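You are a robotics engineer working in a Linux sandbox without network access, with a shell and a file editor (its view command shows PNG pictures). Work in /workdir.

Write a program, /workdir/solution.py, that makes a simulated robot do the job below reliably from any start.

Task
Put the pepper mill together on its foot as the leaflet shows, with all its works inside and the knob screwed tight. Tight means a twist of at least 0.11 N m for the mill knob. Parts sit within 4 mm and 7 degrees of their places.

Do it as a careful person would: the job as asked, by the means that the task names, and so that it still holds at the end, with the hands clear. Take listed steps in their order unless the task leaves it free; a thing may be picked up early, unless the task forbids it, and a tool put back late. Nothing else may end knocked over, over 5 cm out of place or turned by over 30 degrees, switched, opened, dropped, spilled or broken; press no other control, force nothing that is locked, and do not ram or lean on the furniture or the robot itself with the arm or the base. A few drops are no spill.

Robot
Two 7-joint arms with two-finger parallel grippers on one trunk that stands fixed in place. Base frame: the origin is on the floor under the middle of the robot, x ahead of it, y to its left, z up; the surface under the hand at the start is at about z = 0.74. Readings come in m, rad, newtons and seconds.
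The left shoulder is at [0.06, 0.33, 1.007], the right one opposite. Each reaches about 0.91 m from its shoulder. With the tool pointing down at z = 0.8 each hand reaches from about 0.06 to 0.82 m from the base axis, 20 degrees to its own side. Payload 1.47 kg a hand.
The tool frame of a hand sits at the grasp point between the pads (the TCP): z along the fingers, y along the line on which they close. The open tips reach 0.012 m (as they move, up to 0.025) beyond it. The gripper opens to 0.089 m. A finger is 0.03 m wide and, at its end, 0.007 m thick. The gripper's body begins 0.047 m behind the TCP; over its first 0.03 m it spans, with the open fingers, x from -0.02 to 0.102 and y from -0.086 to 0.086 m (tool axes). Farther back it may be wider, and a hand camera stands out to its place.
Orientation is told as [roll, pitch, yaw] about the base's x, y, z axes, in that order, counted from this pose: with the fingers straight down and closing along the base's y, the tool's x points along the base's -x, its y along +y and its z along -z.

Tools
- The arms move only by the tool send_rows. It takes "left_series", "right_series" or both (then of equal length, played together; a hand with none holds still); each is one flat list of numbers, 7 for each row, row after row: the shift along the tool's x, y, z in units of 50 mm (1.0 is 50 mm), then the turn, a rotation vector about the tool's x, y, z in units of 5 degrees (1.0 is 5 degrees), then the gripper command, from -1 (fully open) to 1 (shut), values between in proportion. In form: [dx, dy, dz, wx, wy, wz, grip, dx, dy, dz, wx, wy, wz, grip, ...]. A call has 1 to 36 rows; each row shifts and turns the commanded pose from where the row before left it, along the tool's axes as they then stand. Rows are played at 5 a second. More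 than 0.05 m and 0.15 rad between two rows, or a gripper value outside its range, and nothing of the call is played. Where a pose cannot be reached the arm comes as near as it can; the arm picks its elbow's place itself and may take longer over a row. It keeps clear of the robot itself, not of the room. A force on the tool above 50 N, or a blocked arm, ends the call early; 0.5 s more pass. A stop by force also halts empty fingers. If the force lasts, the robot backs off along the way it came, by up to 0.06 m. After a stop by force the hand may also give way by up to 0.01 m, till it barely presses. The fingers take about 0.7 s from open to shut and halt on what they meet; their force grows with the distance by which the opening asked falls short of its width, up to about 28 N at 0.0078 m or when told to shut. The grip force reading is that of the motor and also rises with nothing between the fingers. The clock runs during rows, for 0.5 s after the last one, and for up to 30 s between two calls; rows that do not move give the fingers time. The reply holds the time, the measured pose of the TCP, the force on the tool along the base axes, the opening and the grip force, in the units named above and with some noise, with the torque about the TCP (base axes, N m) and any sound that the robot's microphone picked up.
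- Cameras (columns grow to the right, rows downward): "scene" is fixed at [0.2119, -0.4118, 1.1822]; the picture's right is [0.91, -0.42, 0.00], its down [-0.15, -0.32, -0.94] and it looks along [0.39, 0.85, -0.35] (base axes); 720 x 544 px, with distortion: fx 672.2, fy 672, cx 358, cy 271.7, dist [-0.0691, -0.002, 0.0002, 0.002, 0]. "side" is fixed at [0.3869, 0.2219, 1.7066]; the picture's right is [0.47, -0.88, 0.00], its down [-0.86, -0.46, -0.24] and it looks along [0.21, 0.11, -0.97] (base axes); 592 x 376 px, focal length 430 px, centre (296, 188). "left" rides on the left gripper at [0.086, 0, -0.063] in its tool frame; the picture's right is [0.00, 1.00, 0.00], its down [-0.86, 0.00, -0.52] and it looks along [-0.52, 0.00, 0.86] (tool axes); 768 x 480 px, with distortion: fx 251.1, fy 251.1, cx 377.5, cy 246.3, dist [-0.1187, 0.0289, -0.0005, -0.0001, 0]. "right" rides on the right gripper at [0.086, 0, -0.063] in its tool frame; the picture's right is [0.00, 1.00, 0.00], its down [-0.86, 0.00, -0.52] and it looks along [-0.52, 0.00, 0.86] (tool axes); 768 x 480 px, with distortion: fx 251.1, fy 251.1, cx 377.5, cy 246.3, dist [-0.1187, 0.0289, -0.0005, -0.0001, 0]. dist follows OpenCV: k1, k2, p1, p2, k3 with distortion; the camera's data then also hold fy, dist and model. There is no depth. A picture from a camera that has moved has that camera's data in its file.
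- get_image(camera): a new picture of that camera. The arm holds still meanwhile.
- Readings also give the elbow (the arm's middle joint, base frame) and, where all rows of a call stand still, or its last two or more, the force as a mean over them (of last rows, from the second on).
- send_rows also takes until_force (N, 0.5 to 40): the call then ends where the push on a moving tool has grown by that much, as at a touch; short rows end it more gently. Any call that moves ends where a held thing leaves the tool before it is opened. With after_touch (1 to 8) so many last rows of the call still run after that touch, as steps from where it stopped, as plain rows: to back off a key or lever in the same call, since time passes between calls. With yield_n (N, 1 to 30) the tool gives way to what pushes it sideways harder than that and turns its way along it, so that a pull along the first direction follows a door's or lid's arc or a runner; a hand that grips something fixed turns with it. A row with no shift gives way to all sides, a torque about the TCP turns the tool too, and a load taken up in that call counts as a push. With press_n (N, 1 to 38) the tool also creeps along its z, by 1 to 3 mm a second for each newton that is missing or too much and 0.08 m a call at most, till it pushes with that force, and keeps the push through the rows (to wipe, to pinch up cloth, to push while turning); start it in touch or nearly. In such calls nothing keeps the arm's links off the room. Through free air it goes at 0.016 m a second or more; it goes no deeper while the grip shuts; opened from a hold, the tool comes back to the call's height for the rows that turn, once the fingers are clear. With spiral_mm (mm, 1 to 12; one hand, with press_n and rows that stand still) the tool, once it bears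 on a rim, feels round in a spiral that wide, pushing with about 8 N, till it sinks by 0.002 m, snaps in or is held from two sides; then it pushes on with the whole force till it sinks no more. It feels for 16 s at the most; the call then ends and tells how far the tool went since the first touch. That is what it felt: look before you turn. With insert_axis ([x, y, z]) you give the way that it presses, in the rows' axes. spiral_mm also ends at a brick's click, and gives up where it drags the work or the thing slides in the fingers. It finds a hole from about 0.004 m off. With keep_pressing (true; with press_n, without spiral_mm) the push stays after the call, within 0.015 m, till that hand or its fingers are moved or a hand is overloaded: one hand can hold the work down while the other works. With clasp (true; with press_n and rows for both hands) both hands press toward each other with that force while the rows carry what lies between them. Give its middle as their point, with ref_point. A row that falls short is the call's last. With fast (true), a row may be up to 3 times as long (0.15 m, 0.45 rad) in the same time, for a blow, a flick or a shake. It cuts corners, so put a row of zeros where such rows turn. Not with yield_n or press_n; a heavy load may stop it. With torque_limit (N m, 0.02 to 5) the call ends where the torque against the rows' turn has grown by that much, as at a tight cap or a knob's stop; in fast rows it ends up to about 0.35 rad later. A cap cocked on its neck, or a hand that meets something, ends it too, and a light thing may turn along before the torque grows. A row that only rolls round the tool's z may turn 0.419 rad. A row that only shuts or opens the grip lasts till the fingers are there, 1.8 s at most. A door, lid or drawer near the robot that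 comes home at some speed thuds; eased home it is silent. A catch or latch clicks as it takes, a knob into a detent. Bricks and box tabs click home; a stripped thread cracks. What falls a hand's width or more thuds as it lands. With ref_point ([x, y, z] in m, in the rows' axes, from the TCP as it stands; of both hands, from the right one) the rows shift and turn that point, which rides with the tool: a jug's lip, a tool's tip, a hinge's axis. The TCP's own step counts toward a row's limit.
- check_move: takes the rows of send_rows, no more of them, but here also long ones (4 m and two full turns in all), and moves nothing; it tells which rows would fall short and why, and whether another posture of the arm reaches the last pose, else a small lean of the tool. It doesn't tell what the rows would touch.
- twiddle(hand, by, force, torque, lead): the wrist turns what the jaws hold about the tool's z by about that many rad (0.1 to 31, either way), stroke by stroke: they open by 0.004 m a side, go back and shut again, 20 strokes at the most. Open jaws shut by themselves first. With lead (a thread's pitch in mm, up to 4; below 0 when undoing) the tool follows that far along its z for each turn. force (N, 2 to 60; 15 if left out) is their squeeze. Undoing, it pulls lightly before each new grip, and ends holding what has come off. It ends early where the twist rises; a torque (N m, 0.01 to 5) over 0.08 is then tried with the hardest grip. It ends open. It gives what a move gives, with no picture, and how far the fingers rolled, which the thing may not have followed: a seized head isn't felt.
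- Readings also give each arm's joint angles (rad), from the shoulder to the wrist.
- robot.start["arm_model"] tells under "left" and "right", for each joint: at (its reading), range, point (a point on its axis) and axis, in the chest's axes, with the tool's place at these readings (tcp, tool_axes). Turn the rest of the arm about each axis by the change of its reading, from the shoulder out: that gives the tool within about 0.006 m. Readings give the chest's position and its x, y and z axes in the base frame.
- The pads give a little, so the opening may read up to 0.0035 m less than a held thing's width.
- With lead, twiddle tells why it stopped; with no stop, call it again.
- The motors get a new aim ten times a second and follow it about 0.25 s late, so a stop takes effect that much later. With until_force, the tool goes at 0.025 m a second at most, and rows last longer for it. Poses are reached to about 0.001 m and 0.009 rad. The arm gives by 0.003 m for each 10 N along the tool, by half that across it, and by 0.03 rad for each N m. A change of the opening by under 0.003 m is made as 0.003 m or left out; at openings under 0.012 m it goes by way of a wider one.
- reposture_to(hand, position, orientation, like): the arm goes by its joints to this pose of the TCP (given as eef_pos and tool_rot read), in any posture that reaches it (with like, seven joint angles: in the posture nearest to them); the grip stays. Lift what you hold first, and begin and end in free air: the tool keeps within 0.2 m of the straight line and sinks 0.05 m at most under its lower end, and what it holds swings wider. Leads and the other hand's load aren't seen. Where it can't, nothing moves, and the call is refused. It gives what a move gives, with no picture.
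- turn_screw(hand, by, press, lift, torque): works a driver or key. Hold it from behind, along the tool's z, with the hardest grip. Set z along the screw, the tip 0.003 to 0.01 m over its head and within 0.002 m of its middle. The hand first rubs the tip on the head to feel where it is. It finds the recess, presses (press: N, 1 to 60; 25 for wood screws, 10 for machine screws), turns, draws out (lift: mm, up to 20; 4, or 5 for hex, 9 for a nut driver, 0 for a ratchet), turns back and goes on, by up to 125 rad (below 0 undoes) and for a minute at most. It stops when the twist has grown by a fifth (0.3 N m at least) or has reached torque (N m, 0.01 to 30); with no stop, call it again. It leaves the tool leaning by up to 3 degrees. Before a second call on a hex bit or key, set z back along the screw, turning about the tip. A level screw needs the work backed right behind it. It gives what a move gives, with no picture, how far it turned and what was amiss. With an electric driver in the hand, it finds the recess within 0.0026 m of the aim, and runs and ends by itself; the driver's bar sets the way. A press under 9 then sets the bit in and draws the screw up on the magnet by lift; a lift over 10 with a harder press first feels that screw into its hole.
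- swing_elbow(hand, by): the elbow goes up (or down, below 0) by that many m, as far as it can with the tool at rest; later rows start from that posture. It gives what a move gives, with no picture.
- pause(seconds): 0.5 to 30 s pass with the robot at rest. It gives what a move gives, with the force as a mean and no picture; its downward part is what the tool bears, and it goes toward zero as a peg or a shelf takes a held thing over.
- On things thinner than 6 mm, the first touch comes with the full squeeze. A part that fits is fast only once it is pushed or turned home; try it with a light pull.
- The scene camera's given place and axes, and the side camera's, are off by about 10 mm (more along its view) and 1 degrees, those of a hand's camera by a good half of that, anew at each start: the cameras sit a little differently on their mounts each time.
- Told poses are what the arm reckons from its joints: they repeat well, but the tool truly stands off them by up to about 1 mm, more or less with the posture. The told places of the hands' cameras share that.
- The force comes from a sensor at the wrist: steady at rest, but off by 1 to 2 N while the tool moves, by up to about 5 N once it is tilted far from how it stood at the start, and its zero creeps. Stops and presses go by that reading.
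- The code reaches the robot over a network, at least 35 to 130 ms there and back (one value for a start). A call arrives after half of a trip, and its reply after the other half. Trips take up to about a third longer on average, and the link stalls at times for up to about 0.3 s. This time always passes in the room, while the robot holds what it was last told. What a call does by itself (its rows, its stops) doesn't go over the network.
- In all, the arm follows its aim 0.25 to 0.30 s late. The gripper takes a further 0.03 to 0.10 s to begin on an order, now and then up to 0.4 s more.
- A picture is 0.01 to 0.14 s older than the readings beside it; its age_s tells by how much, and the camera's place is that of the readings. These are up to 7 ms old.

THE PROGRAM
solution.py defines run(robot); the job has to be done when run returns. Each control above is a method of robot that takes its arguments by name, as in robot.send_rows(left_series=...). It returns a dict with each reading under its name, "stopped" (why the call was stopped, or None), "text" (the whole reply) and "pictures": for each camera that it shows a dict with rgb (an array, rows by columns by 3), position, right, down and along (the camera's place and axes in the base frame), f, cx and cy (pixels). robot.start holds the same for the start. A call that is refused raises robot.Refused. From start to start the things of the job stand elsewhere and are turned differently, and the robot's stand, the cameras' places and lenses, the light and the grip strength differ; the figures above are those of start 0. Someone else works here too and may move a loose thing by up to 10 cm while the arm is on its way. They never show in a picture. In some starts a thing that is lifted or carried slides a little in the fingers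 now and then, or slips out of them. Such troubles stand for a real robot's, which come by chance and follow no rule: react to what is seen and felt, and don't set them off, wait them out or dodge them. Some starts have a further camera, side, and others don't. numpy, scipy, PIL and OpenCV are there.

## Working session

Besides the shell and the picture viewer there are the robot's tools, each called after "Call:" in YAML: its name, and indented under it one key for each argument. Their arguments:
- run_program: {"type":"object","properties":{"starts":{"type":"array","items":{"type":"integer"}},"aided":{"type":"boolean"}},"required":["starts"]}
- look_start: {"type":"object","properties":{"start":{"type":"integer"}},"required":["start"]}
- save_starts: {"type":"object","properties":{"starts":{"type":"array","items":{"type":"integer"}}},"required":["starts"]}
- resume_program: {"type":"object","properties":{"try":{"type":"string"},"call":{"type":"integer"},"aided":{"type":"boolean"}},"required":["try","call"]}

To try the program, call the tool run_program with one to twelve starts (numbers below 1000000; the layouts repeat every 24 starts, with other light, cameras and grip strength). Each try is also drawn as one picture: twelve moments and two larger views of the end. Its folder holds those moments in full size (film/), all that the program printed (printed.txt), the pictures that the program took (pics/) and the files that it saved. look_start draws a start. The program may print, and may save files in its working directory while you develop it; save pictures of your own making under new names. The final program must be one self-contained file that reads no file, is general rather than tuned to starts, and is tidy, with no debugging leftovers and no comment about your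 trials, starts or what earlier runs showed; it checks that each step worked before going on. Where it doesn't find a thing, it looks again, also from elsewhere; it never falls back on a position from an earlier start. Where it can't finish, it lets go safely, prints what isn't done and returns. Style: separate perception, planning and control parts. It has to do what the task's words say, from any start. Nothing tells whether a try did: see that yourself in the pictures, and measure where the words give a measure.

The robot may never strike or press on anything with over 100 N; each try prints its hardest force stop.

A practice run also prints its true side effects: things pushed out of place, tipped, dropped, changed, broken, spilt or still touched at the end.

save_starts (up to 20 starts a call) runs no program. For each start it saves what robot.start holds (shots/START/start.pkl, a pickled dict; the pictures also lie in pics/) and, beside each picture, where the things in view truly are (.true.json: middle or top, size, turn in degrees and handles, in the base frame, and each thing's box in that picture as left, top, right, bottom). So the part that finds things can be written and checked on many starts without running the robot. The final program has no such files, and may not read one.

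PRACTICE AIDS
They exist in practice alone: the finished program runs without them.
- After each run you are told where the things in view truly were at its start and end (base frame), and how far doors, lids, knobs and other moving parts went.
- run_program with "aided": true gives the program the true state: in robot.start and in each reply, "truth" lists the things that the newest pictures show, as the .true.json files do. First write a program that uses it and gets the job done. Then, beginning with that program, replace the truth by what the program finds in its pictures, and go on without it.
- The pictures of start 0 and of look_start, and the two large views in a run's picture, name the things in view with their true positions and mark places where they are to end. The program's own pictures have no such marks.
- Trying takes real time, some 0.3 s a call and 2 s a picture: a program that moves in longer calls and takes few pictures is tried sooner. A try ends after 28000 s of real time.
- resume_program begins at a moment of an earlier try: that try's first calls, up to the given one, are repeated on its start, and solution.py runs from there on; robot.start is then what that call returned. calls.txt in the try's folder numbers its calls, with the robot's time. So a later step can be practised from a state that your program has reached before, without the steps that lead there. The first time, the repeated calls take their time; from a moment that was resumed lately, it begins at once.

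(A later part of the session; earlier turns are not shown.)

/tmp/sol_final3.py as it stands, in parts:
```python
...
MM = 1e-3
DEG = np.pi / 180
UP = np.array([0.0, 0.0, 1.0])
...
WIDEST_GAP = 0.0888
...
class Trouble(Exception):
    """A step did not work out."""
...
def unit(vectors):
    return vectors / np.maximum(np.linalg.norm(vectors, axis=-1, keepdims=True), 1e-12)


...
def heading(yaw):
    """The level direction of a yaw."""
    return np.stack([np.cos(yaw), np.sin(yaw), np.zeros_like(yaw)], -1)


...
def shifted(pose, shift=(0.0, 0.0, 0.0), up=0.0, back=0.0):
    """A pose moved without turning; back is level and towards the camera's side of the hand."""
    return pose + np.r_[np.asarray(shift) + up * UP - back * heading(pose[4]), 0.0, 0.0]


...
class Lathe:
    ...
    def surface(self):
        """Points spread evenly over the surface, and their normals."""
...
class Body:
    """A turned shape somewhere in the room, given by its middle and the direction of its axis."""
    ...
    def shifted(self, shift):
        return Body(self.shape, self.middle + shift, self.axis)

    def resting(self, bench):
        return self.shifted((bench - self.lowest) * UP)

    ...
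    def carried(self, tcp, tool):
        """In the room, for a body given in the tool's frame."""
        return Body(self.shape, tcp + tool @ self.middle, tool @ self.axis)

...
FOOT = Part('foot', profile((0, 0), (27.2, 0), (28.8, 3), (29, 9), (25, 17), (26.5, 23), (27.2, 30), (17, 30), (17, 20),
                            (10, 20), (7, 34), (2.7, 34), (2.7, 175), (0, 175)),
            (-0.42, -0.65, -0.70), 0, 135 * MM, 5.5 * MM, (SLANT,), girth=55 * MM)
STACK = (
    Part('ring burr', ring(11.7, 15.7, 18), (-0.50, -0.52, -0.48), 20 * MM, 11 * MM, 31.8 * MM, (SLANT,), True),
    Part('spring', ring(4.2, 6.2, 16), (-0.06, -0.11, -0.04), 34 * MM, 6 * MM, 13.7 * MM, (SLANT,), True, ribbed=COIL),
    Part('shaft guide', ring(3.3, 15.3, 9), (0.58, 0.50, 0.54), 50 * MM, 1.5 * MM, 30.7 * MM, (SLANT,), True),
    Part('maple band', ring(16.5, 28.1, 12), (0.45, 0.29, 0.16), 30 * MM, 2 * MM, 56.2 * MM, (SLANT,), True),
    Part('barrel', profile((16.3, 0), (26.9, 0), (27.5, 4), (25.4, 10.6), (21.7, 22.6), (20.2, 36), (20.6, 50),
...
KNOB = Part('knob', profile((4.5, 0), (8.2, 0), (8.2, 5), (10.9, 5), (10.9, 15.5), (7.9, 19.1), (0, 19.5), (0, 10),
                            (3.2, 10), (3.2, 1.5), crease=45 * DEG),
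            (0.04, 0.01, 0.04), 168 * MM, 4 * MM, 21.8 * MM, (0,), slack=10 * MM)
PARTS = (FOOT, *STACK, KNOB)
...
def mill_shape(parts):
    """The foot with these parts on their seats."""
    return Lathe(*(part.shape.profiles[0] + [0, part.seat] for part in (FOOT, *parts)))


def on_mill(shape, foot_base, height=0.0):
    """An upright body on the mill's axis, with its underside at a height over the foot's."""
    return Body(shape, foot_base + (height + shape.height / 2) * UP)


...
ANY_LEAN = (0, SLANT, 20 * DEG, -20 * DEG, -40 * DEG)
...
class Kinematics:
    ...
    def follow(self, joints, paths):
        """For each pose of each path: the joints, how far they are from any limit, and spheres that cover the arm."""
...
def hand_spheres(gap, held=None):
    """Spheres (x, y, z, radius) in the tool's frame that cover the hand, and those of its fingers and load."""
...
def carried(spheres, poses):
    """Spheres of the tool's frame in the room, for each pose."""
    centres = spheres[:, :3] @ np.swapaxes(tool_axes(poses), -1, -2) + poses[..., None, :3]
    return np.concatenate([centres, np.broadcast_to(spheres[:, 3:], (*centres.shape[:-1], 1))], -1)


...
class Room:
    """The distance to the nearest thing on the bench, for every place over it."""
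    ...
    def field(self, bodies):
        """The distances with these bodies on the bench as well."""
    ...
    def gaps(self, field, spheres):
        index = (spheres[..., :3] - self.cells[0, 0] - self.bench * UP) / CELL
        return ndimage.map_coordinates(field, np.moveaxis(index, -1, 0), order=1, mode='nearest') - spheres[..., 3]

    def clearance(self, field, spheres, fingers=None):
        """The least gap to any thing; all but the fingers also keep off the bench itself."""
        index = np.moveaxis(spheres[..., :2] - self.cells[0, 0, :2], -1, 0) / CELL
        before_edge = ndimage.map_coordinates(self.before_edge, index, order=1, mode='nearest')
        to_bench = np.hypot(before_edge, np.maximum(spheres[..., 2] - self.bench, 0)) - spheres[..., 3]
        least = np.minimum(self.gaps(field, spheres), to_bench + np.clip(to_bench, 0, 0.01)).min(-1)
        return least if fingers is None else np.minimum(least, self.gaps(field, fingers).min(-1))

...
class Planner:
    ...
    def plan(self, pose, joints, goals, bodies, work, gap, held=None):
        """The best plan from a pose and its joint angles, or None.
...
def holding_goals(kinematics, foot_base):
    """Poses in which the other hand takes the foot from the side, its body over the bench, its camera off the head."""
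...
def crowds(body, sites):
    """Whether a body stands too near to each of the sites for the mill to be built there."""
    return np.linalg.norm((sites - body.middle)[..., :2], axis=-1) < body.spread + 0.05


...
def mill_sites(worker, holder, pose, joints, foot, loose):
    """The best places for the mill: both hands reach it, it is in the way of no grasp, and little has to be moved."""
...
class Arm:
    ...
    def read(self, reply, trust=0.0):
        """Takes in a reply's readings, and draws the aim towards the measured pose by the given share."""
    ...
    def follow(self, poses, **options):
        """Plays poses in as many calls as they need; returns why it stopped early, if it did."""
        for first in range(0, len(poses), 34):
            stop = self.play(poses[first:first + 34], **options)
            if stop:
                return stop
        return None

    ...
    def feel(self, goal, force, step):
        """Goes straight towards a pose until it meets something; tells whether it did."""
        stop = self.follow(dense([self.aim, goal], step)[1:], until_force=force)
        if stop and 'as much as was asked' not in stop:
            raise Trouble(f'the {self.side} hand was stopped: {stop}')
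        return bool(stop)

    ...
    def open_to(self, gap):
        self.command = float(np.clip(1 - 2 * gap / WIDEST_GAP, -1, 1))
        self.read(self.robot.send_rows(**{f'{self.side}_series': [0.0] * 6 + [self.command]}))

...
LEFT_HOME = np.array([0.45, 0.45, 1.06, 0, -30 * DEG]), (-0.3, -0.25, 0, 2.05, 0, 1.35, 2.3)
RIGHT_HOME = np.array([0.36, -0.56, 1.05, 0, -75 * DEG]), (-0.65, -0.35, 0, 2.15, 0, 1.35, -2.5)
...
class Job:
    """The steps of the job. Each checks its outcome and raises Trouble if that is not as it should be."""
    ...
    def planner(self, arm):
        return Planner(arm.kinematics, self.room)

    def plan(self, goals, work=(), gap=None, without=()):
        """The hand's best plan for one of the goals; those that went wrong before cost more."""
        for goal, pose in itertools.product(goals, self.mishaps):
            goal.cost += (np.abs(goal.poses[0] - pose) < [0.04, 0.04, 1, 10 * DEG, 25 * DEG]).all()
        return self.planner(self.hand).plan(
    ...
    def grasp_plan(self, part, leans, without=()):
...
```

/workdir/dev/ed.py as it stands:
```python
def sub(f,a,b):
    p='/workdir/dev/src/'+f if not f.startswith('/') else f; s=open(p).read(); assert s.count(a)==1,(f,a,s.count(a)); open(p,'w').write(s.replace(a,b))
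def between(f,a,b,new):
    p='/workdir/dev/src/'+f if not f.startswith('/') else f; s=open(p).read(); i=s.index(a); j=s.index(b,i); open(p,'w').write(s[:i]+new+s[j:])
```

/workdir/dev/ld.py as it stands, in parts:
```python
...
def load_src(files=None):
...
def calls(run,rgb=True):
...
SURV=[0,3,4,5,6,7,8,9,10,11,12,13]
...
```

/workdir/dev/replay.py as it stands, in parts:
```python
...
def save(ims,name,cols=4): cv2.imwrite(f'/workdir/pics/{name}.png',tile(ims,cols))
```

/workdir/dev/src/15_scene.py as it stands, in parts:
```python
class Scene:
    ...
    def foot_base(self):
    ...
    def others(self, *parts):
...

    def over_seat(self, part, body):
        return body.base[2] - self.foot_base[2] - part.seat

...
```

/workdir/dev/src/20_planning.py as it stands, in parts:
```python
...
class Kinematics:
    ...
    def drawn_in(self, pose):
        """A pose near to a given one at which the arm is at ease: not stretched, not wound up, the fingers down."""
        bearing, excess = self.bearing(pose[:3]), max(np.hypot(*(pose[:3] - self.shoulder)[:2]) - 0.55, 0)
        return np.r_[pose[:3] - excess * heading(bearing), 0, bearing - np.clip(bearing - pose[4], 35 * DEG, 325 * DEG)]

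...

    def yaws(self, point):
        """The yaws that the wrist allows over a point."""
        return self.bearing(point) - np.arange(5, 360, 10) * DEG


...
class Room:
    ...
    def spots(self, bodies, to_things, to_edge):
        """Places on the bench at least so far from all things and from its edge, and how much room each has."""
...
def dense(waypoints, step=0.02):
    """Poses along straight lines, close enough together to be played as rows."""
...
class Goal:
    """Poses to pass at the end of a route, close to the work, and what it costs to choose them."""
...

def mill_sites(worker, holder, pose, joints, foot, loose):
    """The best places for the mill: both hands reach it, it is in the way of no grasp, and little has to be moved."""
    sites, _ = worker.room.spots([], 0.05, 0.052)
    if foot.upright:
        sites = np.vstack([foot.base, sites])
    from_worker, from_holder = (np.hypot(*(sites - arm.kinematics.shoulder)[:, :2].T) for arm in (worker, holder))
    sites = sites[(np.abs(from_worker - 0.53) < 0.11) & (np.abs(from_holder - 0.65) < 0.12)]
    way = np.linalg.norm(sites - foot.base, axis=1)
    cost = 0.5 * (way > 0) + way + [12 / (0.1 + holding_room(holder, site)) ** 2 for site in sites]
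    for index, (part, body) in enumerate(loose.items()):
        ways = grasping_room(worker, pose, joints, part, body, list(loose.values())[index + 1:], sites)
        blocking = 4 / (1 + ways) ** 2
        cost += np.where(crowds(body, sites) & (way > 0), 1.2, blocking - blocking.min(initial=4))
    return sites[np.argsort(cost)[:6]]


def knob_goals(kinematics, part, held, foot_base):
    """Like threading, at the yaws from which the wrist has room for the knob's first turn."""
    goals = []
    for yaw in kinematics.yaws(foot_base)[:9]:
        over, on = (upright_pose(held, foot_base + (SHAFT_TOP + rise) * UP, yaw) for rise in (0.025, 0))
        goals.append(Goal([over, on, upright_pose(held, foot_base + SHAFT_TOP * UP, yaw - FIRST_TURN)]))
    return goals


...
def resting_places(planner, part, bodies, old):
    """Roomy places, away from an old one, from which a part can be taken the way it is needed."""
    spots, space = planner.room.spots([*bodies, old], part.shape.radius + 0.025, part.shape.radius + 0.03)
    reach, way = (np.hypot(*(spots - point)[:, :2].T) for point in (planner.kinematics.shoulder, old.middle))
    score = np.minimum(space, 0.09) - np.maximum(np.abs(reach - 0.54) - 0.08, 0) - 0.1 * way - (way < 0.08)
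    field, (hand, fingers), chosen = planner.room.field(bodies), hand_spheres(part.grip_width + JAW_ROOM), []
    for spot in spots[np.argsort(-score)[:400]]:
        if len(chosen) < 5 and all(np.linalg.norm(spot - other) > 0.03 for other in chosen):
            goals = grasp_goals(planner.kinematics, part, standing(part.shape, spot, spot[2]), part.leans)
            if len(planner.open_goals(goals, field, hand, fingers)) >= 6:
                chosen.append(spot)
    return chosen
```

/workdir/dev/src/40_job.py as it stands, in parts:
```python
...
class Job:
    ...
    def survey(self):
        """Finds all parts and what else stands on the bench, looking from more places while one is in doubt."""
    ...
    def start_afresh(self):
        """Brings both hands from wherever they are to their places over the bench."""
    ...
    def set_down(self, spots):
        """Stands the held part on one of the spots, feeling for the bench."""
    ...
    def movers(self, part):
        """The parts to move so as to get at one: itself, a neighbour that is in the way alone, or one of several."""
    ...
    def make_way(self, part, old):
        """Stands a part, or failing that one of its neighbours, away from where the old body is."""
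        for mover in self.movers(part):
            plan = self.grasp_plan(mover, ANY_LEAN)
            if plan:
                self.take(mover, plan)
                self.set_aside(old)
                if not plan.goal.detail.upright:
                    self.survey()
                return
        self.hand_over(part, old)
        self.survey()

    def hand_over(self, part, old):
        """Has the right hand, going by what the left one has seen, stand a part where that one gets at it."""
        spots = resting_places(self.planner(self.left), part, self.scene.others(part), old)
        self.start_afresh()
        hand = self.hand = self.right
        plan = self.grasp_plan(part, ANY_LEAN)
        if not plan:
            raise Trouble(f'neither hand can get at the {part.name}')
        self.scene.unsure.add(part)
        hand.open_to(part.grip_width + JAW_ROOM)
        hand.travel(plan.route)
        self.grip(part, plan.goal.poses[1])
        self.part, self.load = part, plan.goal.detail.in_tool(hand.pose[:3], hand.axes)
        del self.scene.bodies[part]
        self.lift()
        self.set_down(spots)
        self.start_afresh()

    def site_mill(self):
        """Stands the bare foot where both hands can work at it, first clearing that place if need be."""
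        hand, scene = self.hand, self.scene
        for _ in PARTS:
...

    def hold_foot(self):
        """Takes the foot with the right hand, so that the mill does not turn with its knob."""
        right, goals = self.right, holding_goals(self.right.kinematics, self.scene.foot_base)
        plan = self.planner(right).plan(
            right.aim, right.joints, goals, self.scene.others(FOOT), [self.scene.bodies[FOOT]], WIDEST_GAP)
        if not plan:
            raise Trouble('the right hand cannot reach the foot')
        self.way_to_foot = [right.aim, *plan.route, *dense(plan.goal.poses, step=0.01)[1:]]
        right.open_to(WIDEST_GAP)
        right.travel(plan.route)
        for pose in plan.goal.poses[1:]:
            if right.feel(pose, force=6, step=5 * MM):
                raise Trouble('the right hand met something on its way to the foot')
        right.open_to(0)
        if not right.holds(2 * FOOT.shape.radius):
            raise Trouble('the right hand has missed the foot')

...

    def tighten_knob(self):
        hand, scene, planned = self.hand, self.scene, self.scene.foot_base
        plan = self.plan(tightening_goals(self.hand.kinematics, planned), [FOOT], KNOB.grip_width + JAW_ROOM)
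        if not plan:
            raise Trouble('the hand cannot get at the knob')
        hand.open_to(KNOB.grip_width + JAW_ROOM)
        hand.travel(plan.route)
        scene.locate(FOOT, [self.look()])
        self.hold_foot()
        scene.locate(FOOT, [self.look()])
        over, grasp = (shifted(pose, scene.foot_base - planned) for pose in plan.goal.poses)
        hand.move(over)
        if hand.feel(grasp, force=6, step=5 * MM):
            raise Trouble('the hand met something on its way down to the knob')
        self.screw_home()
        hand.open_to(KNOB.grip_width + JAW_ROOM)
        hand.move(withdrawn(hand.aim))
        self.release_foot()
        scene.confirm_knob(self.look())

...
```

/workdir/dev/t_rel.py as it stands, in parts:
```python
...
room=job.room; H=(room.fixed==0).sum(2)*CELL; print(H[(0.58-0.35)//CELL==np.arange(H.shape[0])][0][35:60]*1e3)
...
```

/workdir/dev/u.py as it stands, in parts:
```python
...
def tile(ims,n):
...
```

```bash
cd /workdir && cat > dev/wedge.py <<'E'
"""wedge.py a b : a part lying close to the mill: who can take it?"""
import sys; sys.path.insert(0,'/workdir/dev')
from ld import *
load_src()
W=pickle.load(open('/workdir/dev/world13.pkl','rb'))
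class Rb:
    class Refused(Exception): pass
def home(arm,H):
    pose,j=H; tr,e,_=arm.kinematics.follow(np.array(j,float),np.tile(pose,(20,1))[None]); arm.joints=tr[0,-1]; arm.aim=pose.copy(); arm.pose=pose.copy(); arm.gap=WIDEST_GAP
def case(seed):
    rng=np.random.default_rng(seed); s=SURV[seed%12]; bench,top,H,mid=W[s]
    robot=Rb(); robot.start=pickle.load(open(f'/workdir/runs/013_start{s}/calls.pkl','rb'))[2]
    J=Job(robot); home(J.left,LEFT_HOME); home(J.right,RIGHT_HOME); J.room=Room(bench,top,H); J.scene.setting.bench=bench
    B={p:Body(p.shape,mid[p.name]) for p in PARTS}; key=f'/tmp/site{s}.npy'
    if not os.path.exists(key): np.save(key,mill_sites(J.planner(J.left),J.planner(J.right),J.left.aim,J.left.joints,B[FOOT],{p:B[p] for p in PARTS[1:]})[0])
    site=np.load(key); k=rng.integers(1,11); part=PARTS[k]; sc=J.scene
    sc.fitted=list(PARTS[1:k]); sc.bodies={p:B[p] for p in PARTS[k+1:] if not crowds(B[p],site)}; sc.bodies[FOOT]=on_mill(mill_shape(sc.fitted),site)
    lie=rng.choice(['up','down','side']); lie='up' if lie=='down' and part.reversible else lie
    if lie=='side' and part.shape.height<part.shape.radius*0.7: lie='up'
    axis={'up':UP,'down':-UP,'side':heading(np.array(rng.uniform(0,6.28)))}[lie]; bearing=rng.uniform(0,2*np.pi); extra=rng.choice([0,0,5,10,20])*MM
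    for d in np.arange(0.03,0.12,0.001):
        b=Body(part.shape,site+d*heading(np.array(bearing)),axis).resting(bench); P=b.shape.surface[0]@b.axes.T+b.base
        if np.hypot(*(P-site)[:,:2].T).min()>0.0285+extra: break
    sc.bodies={p:o for p,o in sc.bodies.items() if p is FOOT or np.hypot(*(o.middle-b.middle)[:2])>o.spread+b.spread}
    sc.bodies[part]=b
    return J,part,f'{seed} {part.name:12} {lie:4} at {round(bearing/DEG):3} +{round(extra/MM):2}'
if __name__=='__main__':
  for seed in range(int(sys.argv[1]),int(sys.argv[2])):
    J,part,txt=case(seed); sc=J.scene
    L=J.grasp_plan(part,ANY_LEAN); R=M=N=None
    if not L:
        N=J.grasp_plan(part,ANY_LEAN,without=[p for p in sc.bodies if p not in (part,FOOT)])
        J.hand=J.right; R=J.grasp_plan(part,ANY_LEAN)
        M=J.planner(J.right).plan(J.right.aim,J.right.joints,holding_goals(J.right.kinematics,sc.foot_base),sc.others(FOOT),[sc.bodies[FOOT]],WIDEST_GAP)
    print(txt,'left' if L else '', 'neigh' if N else '','right' if R else '','hold' if M else '','NONE' if not(L or N or R or M) else '',flush=True)
E
(timeout 550 python3 dev/wedge.py 0 80 > /tmp/w1.txt 2>&1 &); timeout 550 python3 dev/wedge.py 80 160 > /tmp/w2.txt 2>&1; sleep 15; cat /tmp/w1.txt /tmp/w2.txt | awk '{k=""; for(i=1;i<=NF;i++) if($i~/^(left|neigh|right|hold|NONE)$/) k=k" "$i; c[k]++} END{for(k in c) print c[k],k}'; grep -h NONE /tmp/w1.txt /tmp/w2.txt
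```

```text
3  neigh
11  NONE
2  right hold
105  left
37  hold
2  neigh hold
27 ring burr    side at  44 + 5     NONE
35 spring       up   at 337 + 0     NONE
47 ring burr    side at 167 + 0     NONE
48 spring       up   at 185 + 0     NONE
50 head         side at 197 + 0     NONE
97 spring       side at 187 + 5     NONE
107 spring       up   at 181 + 0     NONE
112 spring       up   at 288 +10     NONE
123 ring burr    side at  79 + 0     NONE
124 brass spacer side at 349 + 0     NONE
158 barrel       side at 214 + 0     NONE
```

```bash
cd /workdir && cp -r dev/src /tmp/src_before_draw && python3 - <<'E'
import sys; sys.path.insert(0,'dev')
from ed import *
sub('15_scene.py','''    def over_seat(self, part, body):''','''    def by_mill(self, part):
        """Whether a loose part lies so near to the standing mill that this may keep the hand from it."""
        mill, body = self.bodies[FOOT], self.bodies[part]
        return mill.upright and FOOT.shape.radius < np.hypot(*(body.middle - mill.middle)[:2]) < body.spread + 0.09

    def over_seat(self, part, body):''')
sub('20_planning.py','''def mill_sites(worker, holder, pose, joints, foot, loose):''','''def workable(worker, holder, sites):
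    """Those of the sites at which both hands reach the mill."""
    from_worker, from_holder = (np.hypot(*(sites - arm.kinematics.shoulder)[:, :2].T) for arm in (worker, holder))
    return sites[(np.abs(from_worker - 0.53) < 0.11) & (np.abs(from_holder - 0.65) < 0.12)]


def mill_sites(worker, holder, pose, joints, foot, loose):''')
sub('20_planning.py','''    if foot.upright:
        sites = np.vstack([foot.base, sites])
    from_worker, from_holder = (np.hypot(*(sites - arm.kinematics.shoulder)[:, :2].T) for arm in (worker, holder))
    sites = sites[(np.abs(from_worker - 0.53) < 0.11) & (np.abs(from_holder - 0.65) < 0.12)]
''','''    sites = workable(worker, holder, np.vstack([foot.base, sites]) if foot.upright else sites)
''')
sub('20_planning.py','''def knob_goals(''','''def sliding_goals(worker, holder, foot_base, body, others):
    """Ways for the other hand to take the foot, slide the mill away from a body, and leave it there."""
    ways = (workable(worker, holder, holder.room.spots(others, 0.045, 0.045)[0]) - foot_base) * [1, 1, 0]
    away, goals = (foot_base - body.middle) * [1, 1, 0], []
    ways = ways[(np.abs(np.linalg.norm(ways, axis=1) - 0.05) < 0.02) & (unit(ways) @ unit(away) > 0.1)]
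    for way, goal in itertools.product(ways[::1 + len(ways) // 12], holding_goals(holder.kinematics, foot_base)):
        leaving = [shifted(pose, way) for pose in (*goal.poses[::-1], shifted(goal.poses[0], up=0.2))]
        goals.append(Goal([*goal.poses, *leaving], 0.3 / np.linalg.norm(away + way)))
    return goals


def knob_goals(''')
sub('40_job.py','''        """Stands a part, or failing that one of its neighbours, away from where the old body is."""
        for mover in self.movers(part):''','''        """Stands a part, or failing that one of its neighbours or the mill, away from where the old body is."""
        for mover in self.movers(part):''')
sub('40_job.py','''        self.hand_over(part, old)
        self.survey()
''','''        self.start_afresh()
        if not (self.scene.by_mill(part) and self.slide_mill(part)):
            self.hand_over(part, old)
        self.start_afresh()
        self.survey()

    def slide_mill(self, part):
        """Has the right hand slide the mill away from a part, and tells whether there was a way to."""
        scene, right = self.scene, self.right
        plan = self.foot_plan(sliding_goals(
            self.planner(self.left), self.planner(right), scene.foot_base, scene.bodies[part], scene.others(FOOT)))
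        if plan:
            leaving = plan.goal.poses[3:]
            self.hold_foot(plan)
            right.feel(leaving[0], force=10, step=4 * MM)
            self.way_to_foot = list(dense(leaving[::-1], step=0.01) + right.aim - leaving[0])
        return bool(plan)
''')
sub('40_job.py','''        spots = resting_places(self.planner(self.left), part, self.scene.others(part), old)
        self.start_afresh()
        hand = self.hand = self.right
''','''        spots = resting_places(self.planner(self.left), part, self.scene.others(part), old)
        hand = self.hand = self.right
''')
sub('40_job.py','''        self.set_down(spots)
        self.start_afresh()
''','''        self.set_down(spots)
''')
between('40_job.py','''    def hold_foot(self):''','''        right.open_to(WIDEST_GAP)
        right.travel''','''    def foot_plan(self, goals):
        """The right hand's best plan for one of the goals at the foot."""
        return self.planner(self.right).plan(
            self.right.aim, self.right.joints, goals, self.scene.others(FOOT), [self.scene.bodies[FOOT]], WIDEST_GAP)

    def hold_foot(self, plan):
        """Takes the foot with the right hand."""
        if not plan:
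            raise Trouble('the right hand cannot reach the foot')
        right, nearing = self.right, plan.goal.poses[:3]
        self.way_to_foot = [right.aim, *plan.route, *dense(nearing, step=0.01)[1:]]
''')
sub('40_job.py','''        for pose in plan.goal.poses[1:]:
            if right.feel''','''        for pose in nearing[1:]:
            if right.feel''')
sub('40_job.py','''    def tighten_knob(self):
''','''    def tighten_knob(self):
        """Screws the knob home while the right hand keeps the mill from turning with it."""
''')
sub('40_job.py','''        self.hold_foot()
''','''        self.hold_foot(self.foot_plan(holding_goals(self.right.kinematics, scene.foot_base)))
''')
E
awk 'length>120' dev/src/*.py
cat > dev/wedge2.py <<'E'
import sys; sys.path.insert(0,'/workdir/dev')
exec(open('/workdir/dev/wedge.py').read().split("if __name__")[0])
for seed in map(int,sys.argv[1:]):
    J,part,txt=case(seed); sc=J.scene; t=time.time()
    G=sliding_goals(J.planner(J.left),J.planner(J.right),sc.foot_base,sc.bodies[part],sc.others(FOOT)); P=sc.by_mill(part) and J.foot_plan(G)
    L=None
    if P:
        way=(P.goal.poses[3]-P.goal.poses[2])[:3]; sc.bodies[FOOT]=sc.bodies[FOOT].shifted(way); t=time.time()-t
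        L=J.grasp_plan(part,ANY_LEAN); H=J.foot_plan(holding_goals(J.right.kinematics,sc.foot_base))
        print(txt,len(G),'way',way[:2]*1e3,'cost %.1f'%P.cost,'%.1fs'%t,'then left',L and round(L.cost,1),'hold',H and round(H.cost,1),flush=True)
    else: print(txt,len(G),'NO PLAN',sc.foot_base[:2],flush=True)
E
A=$(grep -h "hold" /tmp/w1.txt | grep -v neigh | cut -d' ' -f1); B=$(grep -h hold /tmp/w2.txt | grep -v neigh| cut -d' ' -f1)
(timeout 550 python3 dev/wedge2.py $A > /tmp/x1.txt 2>&1 &); timeout 550 python3 dev/wedge2.py $B > /tmp/x2.txt 2>&1; sleep 15; cat /tmp/x1.txt /tmp/x2.txt
```

```text
0 brass spacer up   at  15 + 0 88 way [ -6. -60.] cost 5.2 0.6s then left 0.6 hold 1.3
2 brass spacer up   at 293 + 5 121 way [18. 60.] cost 4.2 1.0s then left 0.5 hold 2.4
5 drive disc   up   at 186 +10 110 way [30.  0.] cost 7.5 0.2s then left 1.2 hold 2.8
11 spring       up   at 217 +10 77 NO PLAN [0.53 0.27]
12 drive disc   up   at  68 + 0 132 way [ -6. -60.] cost 4.2 1.0s then left 0.2 hold 1.3
14 spring       side at 253 + 0 11 way [36.  0.] cost 10.4 0.2s then left None hold 5.7
18 brass spacer up   at 101 + 0 121 way [ 36. -60.] cost 4.1 1.0s then left 0.2 hold 1.5
20 brass spacer up   at  44 + 0 121 way [ -6. -60.] cost 4.5 1.0s then left 0.6 hold 1.4
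26 brass spacer up   at  24 + 0 77 way [ -6. -60.] cost 4.7 0.7s then left 0.6 hold 1.2
29 knob         up   at 187 +10 110 way [36. 12.] cost 6.3 0.2s then left 0.7 hold 1.7
30 spring       up   at  33 +10 99 way [ -6. -60.] cost 4.4 0.9s then left 0.2 hold 1.4
32 brass spacer up   at 136 + 0 110 way [ 30. -60.] cost 4.1 0.9s then left 0.2 hold 1.5
33 brass spacer up   at 327 + 0 0 NO PLAN [0.53 0.26]
41 drive disc   up   at  45 + 0 121 way [  6. -60.] cost 6.4 0.3s then left 0.6 hold 1.4
42 ring burr    side at 309 + 0 0 NO PLAN [0.53 0.27]
44 drive disc   up   at 146 + 0 110 way [ 54. -36.] cost 4.0 0.9s then left 0.2 hold 1.6
55 knob         side at  79 +10 121 way [ 36. -60.] cost 3.9 0.9s then left 6.6 hold 1.4
66 knob         side at  26 +10 77 way [ -6. -60.] cost 5.2 0.4s then left 8.8 hold 1.4
70 drive disc   up   at 116 + 0 132 way [ -6. -60.] cost 4.8 0.5s then left 0.3 hold 1.5
71 knob         up   at 274 + 0 0 NO PLAN [0.53 0.27]
72 knob         side at  83 + 0 121 way [ 36. -60.] cost 4.1 0.9s then left 3.0 hold 1.4
74 spring       side at 244 +10 44 way [36.  0.] cost 9.3 0.2s then left 2.7 hold 5.5
75 drive disc   up   at 239 + 0 0 NO PLAN [0.53 0.27]
79 spring       side at 332 + 0 0 NO PLAN [0.53 0.24]
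89 brass spacer up   at 263 + 0 88 way [-6. 36.] cost 6.6 0.2s then left 1.1 hold 2.3
90 drive disc   up   at 187 + 0 121 way [ 48. -48.] cost 6.0 0.3s then left 0.3 hold 1.6
93 knob         side at 165 + 0 110 way [ 48. -48.] cost 4.4 0.4s then left 1.9 hold 1.6
100 head         side at 104 + 5 132 way [ 36. -60.] cost 3.6 1.2s then left 0.6 hold 1.5
114 spring       side at 156 + 5 121 way [ 48. -48.] cost 4.1 1.1s then left 2.6 hold 1.6
122 brass spacer side at 136 + 0 132 way [ 42. -48.] cost 4.2 1.0s then left 2.9 hold 1.8
132 brass spacer up   at 268 +10 99 way [ 6. 48.] cost 4.3 0.8s then left 0.7 hold 1.8
136 knob         up   at  42 + 0 88 way [-12. -60.] cost 4.4 0.7s then left 0.5 hold 1.4
140 drive disc   up   at 255 + 0 0 NO PLAN [0.53 0.26]
146 brass spacer side at 153 + 5 121 way [ 42. -36.] cost 4.4 0.6s then left 4.6 hold 1.4
152 drive disc   up   at  18 + 0 110 way [ -6. -60.] cost 5.5 0.7s then left 0.6 hold 1.4
155 spring       up   at 130 + 0 110 NO PLAN [0.53 0.27]
156 knob         up   at  35 + 0 99 way [ -6. -60.] cost 4.5 0.8s then left 0.6 hold 1.3
157 ring burr    up   at 142 + 0 110 way [ -6. -60.] cost 5.3 0.3s then left 0.2 hold 1.8
159 brass spacer side at 130 +10 121 way [ 36. -60.] cost 3.8 0.9s then left 2.9 hold 1.8
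```

```bash
cd /workdir && python3 - <<'E'
import sys; sys.path.insert(0,'dev')
from ed import *
between('20_planning.py','def workable(','def mill_sites(','')
sub('20_planning.py','''    sites = workable(worker, holder, np.vstack([foot.base, sites]) if foot.upright else sites)
''','''    if foot.upright:
        sites = np.vstack([foot.base, sites])
    sites = sites[at_hand(worker, sites) & (np.abs(holder.kinematics.distance(sites) - 0.65) < 0.12)]
''')
sub('20_planning.py','''def mill_sites(''','''def at_hand(worker, sites):
    """At which of the sites the working arm is neither cramped nor stretched over the mill."""
    return np.abs(worker.kinematics.distance(sites) - 0.53) < 0.11


def mill_sites(''')
sub('20_planning.py','''    def yaws(self, point):''','''    def distance(self, points):
        """How far points are from the shoulder, seen from above."""
        return np.linalg.norm((points - self.shoulder)[..., :2], axis=-1)

    def yaws(self, point):''')
sub('20_planning.py','''max(np.hypot(*(pose[:3] - self.shoulder)[:2]) - 0.55, 0)''','''max(self.distance(pose[:3]) - 0.55, 0)''')
sub('20_planning.py','''    reach, way = (np.hypot(*(spots - point)[:, :2].T) for point in (planner.kinematics.shoulder, old.middle))
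''','''    reach, way = planner.kinematics.distance(spots), np.hypot(*(spots - old.middle)[:, :2].T)
''')
between('20_planning.py','''    ways = (workable(''','''    for way, goal in''','''    sites, _ = holder.room.spots(others, 0.04, 0.045)
    ways, away = (sites[at_hand(worker, sites)] - foot_base) * [1, 1, 0], (foot_base - body.middle) * [1, 1, 0]
    ways, goals = ways[(np.abs(np.linalg.norm(ways, axis=1) - 0.05) < 0.02) & (unit(ways) @ unit(away) > 0)], []
''')
sub('20_planning.py','len(ways) // 12]','len(ways) // 20]')
E
awk 'length>120' dev/src/*.py
A=$(grep -h "hold" /tmp/w1.txt | grep -v neigh | cut -d' ' -f1); B=$(grep -h hold /tmp/w2.txt | grep -v neigh| cut -d' ' -f1)
(timeout 550 python3 dev/wedge2.py $A > /tmp/x1.txt 2>&1 &); timeout 550 python3 dev/wedge2.py $B > /tmp/x2.txt 2>&1; sleep 25; cat /tmp/x1.txt /tmp/x2.txt
```

```text
0 brass spacer up   at  15 + 0 121 way [ -6. -60.] cost 5.2 0.8s then left 0.6 hold 1.3
2 brass spacer up   at 293 + 5 209 way [42. 48.] cost 4.5 1.7s then left 0.9 hold 1.7
5 drive disc   up   at 186 +10 198 way [ 0. 36.] cost 7.9 0.3s then left 1.5 hold 3.3
11 spring       up   at 217 +10 209 way [24. 48.] cost 8.7 0.3s then left 0.2 hold 6.4
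12 drive disc   up   at  68 + 0 209 way [ -6. -60.] cost 4.2 1.5s then left 0.2 hold 1.3
14 spring       side at 253 + 0 77 way [30. 12.] cost 8.7 0.2s then left 5.8 hold 3.3
18 brass spacer up   at 101 + 0 198 way [ 18. -60.] cost 4.2 1.5s then left 0.2 hold 1.5
20 brass spacer up   at  44 + 0 143 way [ -6. -60.] cost 4.5 1.1s then left 0.6 hold 1.4
26 brass spacer up   at  24 + 0 165 way [ -6. -60.] cost 4.7 1.3s then left 0.6 hold 1.2
29 knob         up   at 187 +10 198 way [ 18. -60.] cost 6.3 0.3s then left 0.6 hold 1.3
30 spring       up   at  33 +10 110 way [ -6. -60.] cost 4.4 1.0s then left 0.2 hold 1.4
32 brass spacer up   at 136 + 0 198 way [ 24. -60.] cost 4.2 1.4s then left 0.2 hold 1.5
33 brass spacer up   at 327 + 0 110 way [-6. 60.] cost 5.0 0.9s then left 0.9 hold 1.8
41 drive disc   up   at  45 + 0 154 way [  6. -60.] cost 6.4 0.3s then left 0.6 hold 1.4
42 ring burr    side at 309 + 0 121 NO PLAN [0.53 0.27]
44 drive disc   up   at 146 + 0 209 way [ 60. -12.] cost 4.2 1.4s then left 0.2 hold 1.7
55 knob         side at  79 +10 176 way [-12. -60.] cost 3.9 1.3s then left 4.8 hold 1.3
66 knob         side at  26 +10 165 way [ -6. -60.] cost 5.2 0.7s then left 8.8 hold 1.4
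70 drive disc   up   at 116 + 0 176 way [ -6. -60.] cost 4.8 0.7s then left 0.3 hold 1.5
71 knob         up   at 274 + 0 165 way [30. 60.] cost 5.2 0.8s then left 0.2 hold 2.8
72 knob         side at  83 + 0 165 way [ 18. -60.] cost 4.2 1.2s then left 2.0 hold 1.3
74 spring       side at 244 +10 121 way [36. 12.] cost 8.4 0.2s then left 2.7 hold 3.9
75 drive disc   up   at 239 + 0 187 way [30. 36.] cost 5.0 1.2s then left 0.9 hold 1.9
79 spring       side at 332 + 0 0 NO PLAN [0.53 0.24]
89 brass spacer up   at 263 + 0 198 way [-6. 36.] cost 6.6 0.4s then left 1.1 hold 2.3
90 drive disc   up   at 187 + 0 198 way [ 18. -60.] cost 6.0 0.4s then left 0.6 hold 1.5
93 knob         side at 165 + 0 198 way [ 48. -48.] cost 4.4 0.6s then left 1.9 hold 1.6
100 head         side at 104 + 5 220 way [ 18. -60.] cost 3.7 1.7s then left 1.5 hold 1.5
114 spring       side at 156 + 5 176 way [ 60. -36.] cost 4.0 1.3s then left 2.6 hold 1.7
122 brass spacer side at 136 + 0 198 way [ 54. -24.] cost 4.3 1.2s then left 2.9 hold 1.5
132 brass spacer up   at 268 +10 198 way [18. 60.] cost 4.0 1.4s then left 0.3 hold 1.8
136 knob         up   at  42 + 0 154 way [-12. -60.] cost 4.4 1.3s then left 0.5 hold 1.4
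140 drive disc   up   at 255 + 0 209 way [48. 48.] cost 4.1 1.5s then left 0.2 hold 2.0
146 brass spacer side at 153 + 5 220 way [ 66. -12.] cost 4.1 1.1s then left 4.6 hold 1.6
152 drive disc   up   at  18 + 0 132 way [ -6. -60.] cost 5.5 0.8s then left 0.6 hold 1.4
155 spring       up   at 130 + 0 176 NO PLAN [0.53 0.27]
156 knob         up   at  35 + 0 121 way [ -6. -60.] cost 4.5 0.9s then left 0.6 hold 1.3
157 ring burr    up   at 142 + 0 187 way [  0. -60.] cost 5.2 0.4s then left 0.2 hold 2.1
159 brass spacer side at 130 +10 187 way [ 36. -60.] cost 3.8 1.2s then left 2.9 hold 1.8
```

```bash
cd /workdir && python3 dev/mkresume2.py 044_start315 299
```

```text
Setback: the brass spacer is not where it was.
Setback: what the left hand held has slipped out of it.
replay: End('end')
```

Call:
resume_program:
  try: "044_start315"
  call: 299
  aided: true

```text
start 315: the program ran to its end; ended at 1379 s after 312 calls; force stops 0; side effects: none; picture: runs/046_start315/film.png
truly, at the start (base frame, m): mill foot middle [0.619, 0.533, 0.827], turned 48.0 degrees; ring burr middle [0.761, 0.402, 0.749], turned -41.0 degrees; mill spring middle [0.717, 0.183, 0.748], turned 108.0 degrees; shaft guide middle [0.741, 0.01, 0.744], turned -142.0 degrees; maple band middle [0.543, 0.322, 0.746], turned -81.0 degrees; mill barrel middle [0.699, 0.101, 0.775], turned 153.0 degrees; mill collar middle [0.646, 0.405, 0.748], turned 142.0 degrees; drive disc middle [0.547, 0.048, 0.744], turned 76.0 degrees; mill head middle [0.639, 0.195, 0.759], turned -118.0 degrees; brass spacer middle [0.675, -0.021, 0.744], turned -13.0 degrees; mill knob middle [0.717, 0.317, 0.75], turned 95.0 degrees; clamp knob middle [0.555, -0.276, 0.749], turned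 -90.0 degrees; clamp knob middle [0.555, -0.21, 0.749], turned -90.0 degrees; tea light holder middle [0.61, 0.667, 0.749], turned -90.0 degrees; clamp ring middle [0.715, -0.323, 0.746], turned -90.0 degrees; small tenoned bowl middle [0.595, -0.731, 0.77], turned -90.0 degrees
truly, at the end (base frame, m): mill foot middle [0.53, 0.238, 0.827], turned 108.0 degrees; maple band middle [0.53, 0.237, 0.776], turned -101.0 degrees; mill barrel middle [0.532, 0.238, 0.817], turned 101.0 degrees; mill collar middle [0.532, 0.238, 0.854], turned 94.0 degrees; mill head middle [0.531, 0.238, 0.881], turned -86.0 degrees; brass spacer middle [0.531, 0.238, 0.904], turned -63.0 degrees; mill knob middle [0.57, 0.235, 0.75], turned 84.0 degrees; small tenoned bowl middle [0.595, -0.731, 0.77], turned -90.0 degrees; tea light holder middle [0.61, 0.667, 0.749], turned -90.0 degrees
truly, parts that move: gift box inner wall turns from 90 (shut) to 0 (open) degrees: 0 at the start, 0 to 0 on the way, 0 at the end; gift box wall top turns from 90 (shut) to 0 (open) degrees: -0 at the start, -0 to -0 on the way, -0 at the end; gift box front wall turns from 90 (shut) to 0 (open) degrees: -0 at the start, -0 to -0 on the way, -0 at the end; gift box left front ear turns from 90 (shut) to 0 (open) degrees: -0 at the start, -0 to -0 on the way, -0 at the end; gift box right front ear turns from 90 (shut) to 0 (open) degrees: -0 at the start, -0 to -0 on the way, -0 at the end
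Setback: neither hand can get at the knob.
Setback: neither hand can get at the knob.
Setback: neither hand can get at the knob.
Setback: neither hand can get at the knob.
Setback: neither hand can get at the knob.
Setback: neither hand can get at the knob.
Setback: neither hand can get at the knob.
Not done: the knob is not fitted, the knob is not tight.
```

```bash
cd /workdir && grep -v "standing\|onshaft" runs/046_start315/out.txt | head -20 | cut -c1-200; cat > dev/dbg315.py <<'E'
import sys; sys.path.insert(0,'/workdir/dev')
exec(open('/workdir/dev/wedge.py').read().split("if __name__")[0])
bench,top,H,fb=pickle.load(open('/tmp/r315.pkl','rb'))
robot=Rb(); robot.start=pickle.load(open(f'/workdir/runs/044_start315/calls.pkl','rb'))[2]
J=Job(robot); home(J.left,LEFT_HOME); home(J.right,RIGHT_HOME); J.room=Room(bench,top,H); sc=J.scene; sc.setting.bench=bench
sc.fitted=list(STACK); sc.bodies={FOOT:on_mill(mill_shape(STACK),fb),KNOB:Body(KNOB.shape,[0.570,0.234,0.75],-UP).resting(bench)}
print(fb)
G=sliding_goals(J.planner(J.left),J.planner(J.right),fb,sc.bodies[KNOB],sc.others(FOOT)); print(len(G),{tuple(np.round((g.poses[3]-g.poses[2])[:2]*1e3)) for g in G})
print('hold',J.foot_plan(holding_goals(J.right.kinematics,fb)))
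hand,fingers=hand_spheres(WIDEST_GAP); field=J.room.field(sc.others(FOOT))
for g in holding_goals(J.right.kinematics,fb):
    p=dense(g.poses); print(round(g.poses[0][4]/DEG),'hand',J.room.clearance(field,carried(hand,p)).min().round(4),'fing',J.room.gaps(field,carried(fingers,p)).min().round(4))
sites,_=J.room.spots(sc.others(FOOT),0.04,0.045); near=sites[np.hypot(*(sites-fb)[:,:2].T)<0.07]
for y in np.unique(near[:,1]): print(round((y-fb[1])*1e3),np.round((near[near[:,1]==y,0]-fb[0])*1e3))
E
python3 dev/dbg315.py
```

```text
[16] survey 7 True fitted 9 missing [] [('knob', array([570., 234., 750.]), 180, [0.57, 0.235, 0.75], 180)]
[16]   plan (6.3, array([ 570.4,  234.1,  929.8,   38. , -335.6]), 13)
[18]   plan (7.1, array([ 570.4,  234.1,  929.8,  -38. , -225.6]), 30)
[20]   plan (6.4, array([ 570.4,  234.1,  929.8,  -38. , -155.6]), 33)
[22]   plan (7.2, array([570.4, 234.1, 929.8,  38. , -45.6]), 30)
[24]   LIE knob 4 [571. 234. 750.] 180 0.57 truth [0.57, 0.235, 0.75] 180
[24]   plan None
[24]   plan None
[28]   plan None
[28] hand_over knob
[28]   plan None
[28] TROUBLE neither hand can get at the knob
[44] survey 7 True fitted 9 missing [] [('knob', array([570., 234., 750.]), 180, [0.57, 0.235, 0.75], 180)]
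[44]   plan (6.2, array([ 570.1,  234.1,  929.9,   38. , -335.6]), 13)
[46]   plan (7.1, array([ 570.1,  234.1,  929.9,  -38. , -225.6]), 30)
[48]   plan (6.4, array([ 570.1,  234.1,  929.9,  -38. , -155.6]), 33)
[50]   plan (7.1, array([570.1, 234.1, 929.9,  38. , -45.6]), 30)
[52]   LIE knob 4 [570. 234. 750.] 180 0.6 truth [0.57, 0.235, 0.75] 180
[52]   plan None
[52]   plan None
[0.53 0.24 0.74]
99 {(np.float64(-8.0), np.float64(-61.0)), (np.float64(-2.0), np.float64(59.0)), (np.float64(-8.0), np.float64(35.0)), (np.float64(-8.0), np.float64(-49.0)), (np.float64(-8.0), np.float64(47.0)), (np.float64(-2.0), np.float64(35.0)), (np.float64(-8.0), np.float64(-37.0)), (np.float64(-8.0), np.float64(59.0)), (np.float64(-2.0), np.float64(47.0))}
hold None
-105 hand 0.0134 fing 0.0032
-99 hand 0.0134 fing 0.0005
-93 hand 0.0134 fing -0.0022
-87 hand 0.0134 fing -0.0032
-81 hand 0.0134 fing -0.0032
-75 hand 0.0134 fing -0.0025
-69 hand 0.0134 fing -0.0007
-63 hand 0.0134 fing 0.0007
-57 hand 0.0134 fing 0.0026
-51 hand 0.0134 fing 0.0049
-45 hand 0.0134 fing 0.0079
-61 [-8. -2.  4. 10. 16. 22. 28. 34.]
-49 [-8. -2.  4. 10. 16.]
-37 [-8. -2.]
-25 [-8.]
23 [-8.]
35 [-8. -2.  4.]
47 [-8. -2.  4. 10. 16. 22. 28.]
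59 [-8. -2.  4. 10. 16. 22. 28. 34.]
```

```bash
cd /workdir && python3 - <<'E'
import sys; sys.path.insert(0,'dev')
from ed import *
between('20_planning.py','def sliding_goals(','def knob_goals(','''def sliding_goals(worker, holder, foot_base, body, others):
    """Ways for the other hand to take the foot by its rim, slide the mill away from a body, and leave it there."""
    sites, _ = holder.room.spots(others, 0.04, 0.04)
    ways, away = (sites[at_hand(worker, sites)] - foot_base) * [1, 1, 0], (foot_base - body.middle) * [1, 1, 0]
    ways = ways[(np.abs(np.linalg.norm(ways, axis=1) - 0.05) < 0.02) & (unit(ways) @ unit(away) > 0)]
    holds, goals = holding_goals(holder.kinematics, foot_base + 16 * MM * UP), []
    for way, hold in itertools.product(ways[::1 + len(ways) // 20], holds):
        leaving = [shifted(pose, way) for pose in (*hold.poses[::-1], shifted(hold.poses[0], up=0.2))]
        goals.append(Goal([*hold.poses, *leaving], 0.3 / np.linalg.norm(away + way)))
    return goals


''')
E
cat >> dev/dbg315.py <<'E'
P=J.foot_plan(G); print('slide',P and (P.cost,np.array(P.goal.poses)))
sc.bodies[FOOT]=sc.bodies[FOOT].shifted((P.goal.poses[3]-P.goal.poses[2])[:3]); L=J.grasp_plan(KNOB,ANY_LEAN); print(L and (L.cost,L.goal.poses))
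E
python3 dev/dbg315.py | tail -12
A=$(grep -h "hold\|NONE" /tmp/w1.txt | grep -v neigh | cut -d' ' -f1); B=$(grep -h "hold\|NONE" /tmp/w2.txt | grep -v neigh| cut -d' ' -f1)
(timeout 500 python3 dev/wedge2.py $A > /tmp/x1.txt 2>&1 &); timeout 500 python3 dev/wedge2.py $B > /tmp/x2.txt 2>&1; sleep 25; cat /tmp/x1.txt /tmp/x2.txt | wc -l; grep -h "NO PLAN\|None" /tmp/x1.txt /tmp/x2.txt
```

```text
23 [-8.]
35 [-8. -2.  4.]
47 [-8. -2.  4. 10. 16. 22. 28.]
59 [-8. -2.  4. 10. 16. 22. 28. 34.]
slide (np.float64(5.783928382069338), array([[ 0.57,  0.15,  0.83, -1.19, -1.2 ],
       [ 0.55,  0.18,  0.8 , -1.19, -1.2 ],
       [ 0.54,  0.22,  0.79, -1.19, -1.2 ],
       [ 0.52,  0.28,  0.79, -1.19, -1.2 ],
       [ 0.54,  0.24,  0.8 , -1.19, -1.2 ],
       [ 0.55,  0.21,  0.83, -1.19, -1.2 ],
       [ 0.55,  0.21,  1.03, -1.19, -1.2 ]]))
(np.float64(11.896625856328791), [array([ 0.57,  0.22,  0.81, -1.05, -1.67]), array([ 0.57,  0.22,  0.77, -1.05, -1.67])])
50
11 spring       up   at 217 +10 220 way [54. 36.] cost 5.3 1.4s then left 0.2 hold None
42 ring burr    side at 309 + 0 143 way [18. 36.] cost 6.0 0.6s then left 2.1 hold None
47 ring burr    side at 167 + 0 187 way [ 36. -12.] cost 6.3 0.4s then left 0.7 hold None
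48 spring       up   at 185 + 0 187 NO PLAN [0.53 0.22]
50 head         side at 197 + 0 187 NO PLAN [0.52 0.2 ]
97 spring       side at 187 + 5 165 way [ 24. -60.] cost 4.7 0.7s then left None hold 3.2
107 spring       up   at 181 + 0 187 way [54. 24.] cost 5.8 1.2s then left 0.2 hold None
112 spring       up   at 288 +10 198 NO PLAN [0.53 0.27]
158 barrel       side at 214 + 0 187 NO PLAN [0.52 0.2 ]
```

```bash
cd /workdir && python3 dev/mkresume2.py 044_start315 299
```

```text
Setback: the brass spacer is not where it was.
Setback: what the left hand held has slipped out of it.
replay: End('end')
```

Call:
resume_program:
  try: "044_start315"
  call: 299
  aided: true

```text
start 315: the program ran to its end; ended at 1333 s after 187 calls; force stops 0; side effects: none; picture: runs/047_start315/film.png
truly, at the start (base frame, m): mill foot middle [0.619, 0.533, 0.827], turned 48.0 degrees; ring burr middle [0.761, 0.402, 0.749], turned -41.0 degrees; mill spring middle [0.717, 0.183, 0.748], turned 108.0 degrees; shaft guide middle [0.741, 0.01, 0.744], turned -142.0 degrees; maple band middle [0.543, 0.322, 0.746], turned -81.0 degrees; mill barrel middle [0.699, 0.101, 0.775], turned 153.0 degrees; mill collar middle [0.646, 0.405, 0.748], turned 142.0 degrees; drive disc middle [0.547, 0.048, 0.744], turned 76.0 degrees; mill head middle [0.639, 0.195, 0.759], turned -118.0 degrees; brass spacer middle [0.675, -0.021, 0.744], turned -13.0 degrees; mill knob middle [0.717, 0.317, 0.75], turned 95.0 degrees; clamp knob middle [0.555, -0.276, 0.749], turned -90.0 degrees; clamp knob middle [0.555, -0.21, 0.749], turned -90.0 degrees; tea light holder middle [0.61, 0.667, 0.749], turned -90.0 degrees; clamp ring middle [0.715, -0.323, 0.746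], turned -90.0 degrees; small tenoned bowl middle [0.595, -0.731, 0.77], turned -90.0 degrees
truly, at the end (base frame, m): mill foot middle [0.518, 0.296, 0.827], turned 85.0 degrees; maple band middle [0.518, 0.297, 0.776], turned -125.0 degrees; mill barrel middle [0.518, 0.297, 0.817], turned 78.0 degrees; mill collar middle [0.519, 0.297, 0.854], turned 71.0 degrees; mill head middle [0.518, 0.297, 0.881], turned -109.0 degrees; brass spacer middle [0.518, 0.296, 0.904], turned -86.0 degrees; mill knob middle [0.518, 0.296, 0.918], turned 47.0 degrees; pepper mill leaflet middle [0.882, 0.225, 0.887], turned -91.0 degrees; small tenoned bowl middle [0.595, -0.731, 0.77], turned -90.0 degrees
truly, parts that move: gift box inner wall turns from 90 (shut) to 0 (open) degrees: 0 at the start, 0 to 0 on the way, 0 at the end; gift box wall top turns from 90 (shut) to 0 (open) degrees: -0 at the start, -0 to -0 on the way, -0 at the end; gift box front wall turns from 90 (shut) to 0 (open) degrees: -0 at the start, -0 to -0 on the way, -0 at the end; gift box left front ear turns from 90 (shut) to 0 (open) degrees: -0 at the start, -0 to -0 on the way, -0 at the end; gift box right front ear turns from 90 (shut) to 0 (open) degrees: -0 at the start, -0 to -0 on the way, -0 at the end
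```

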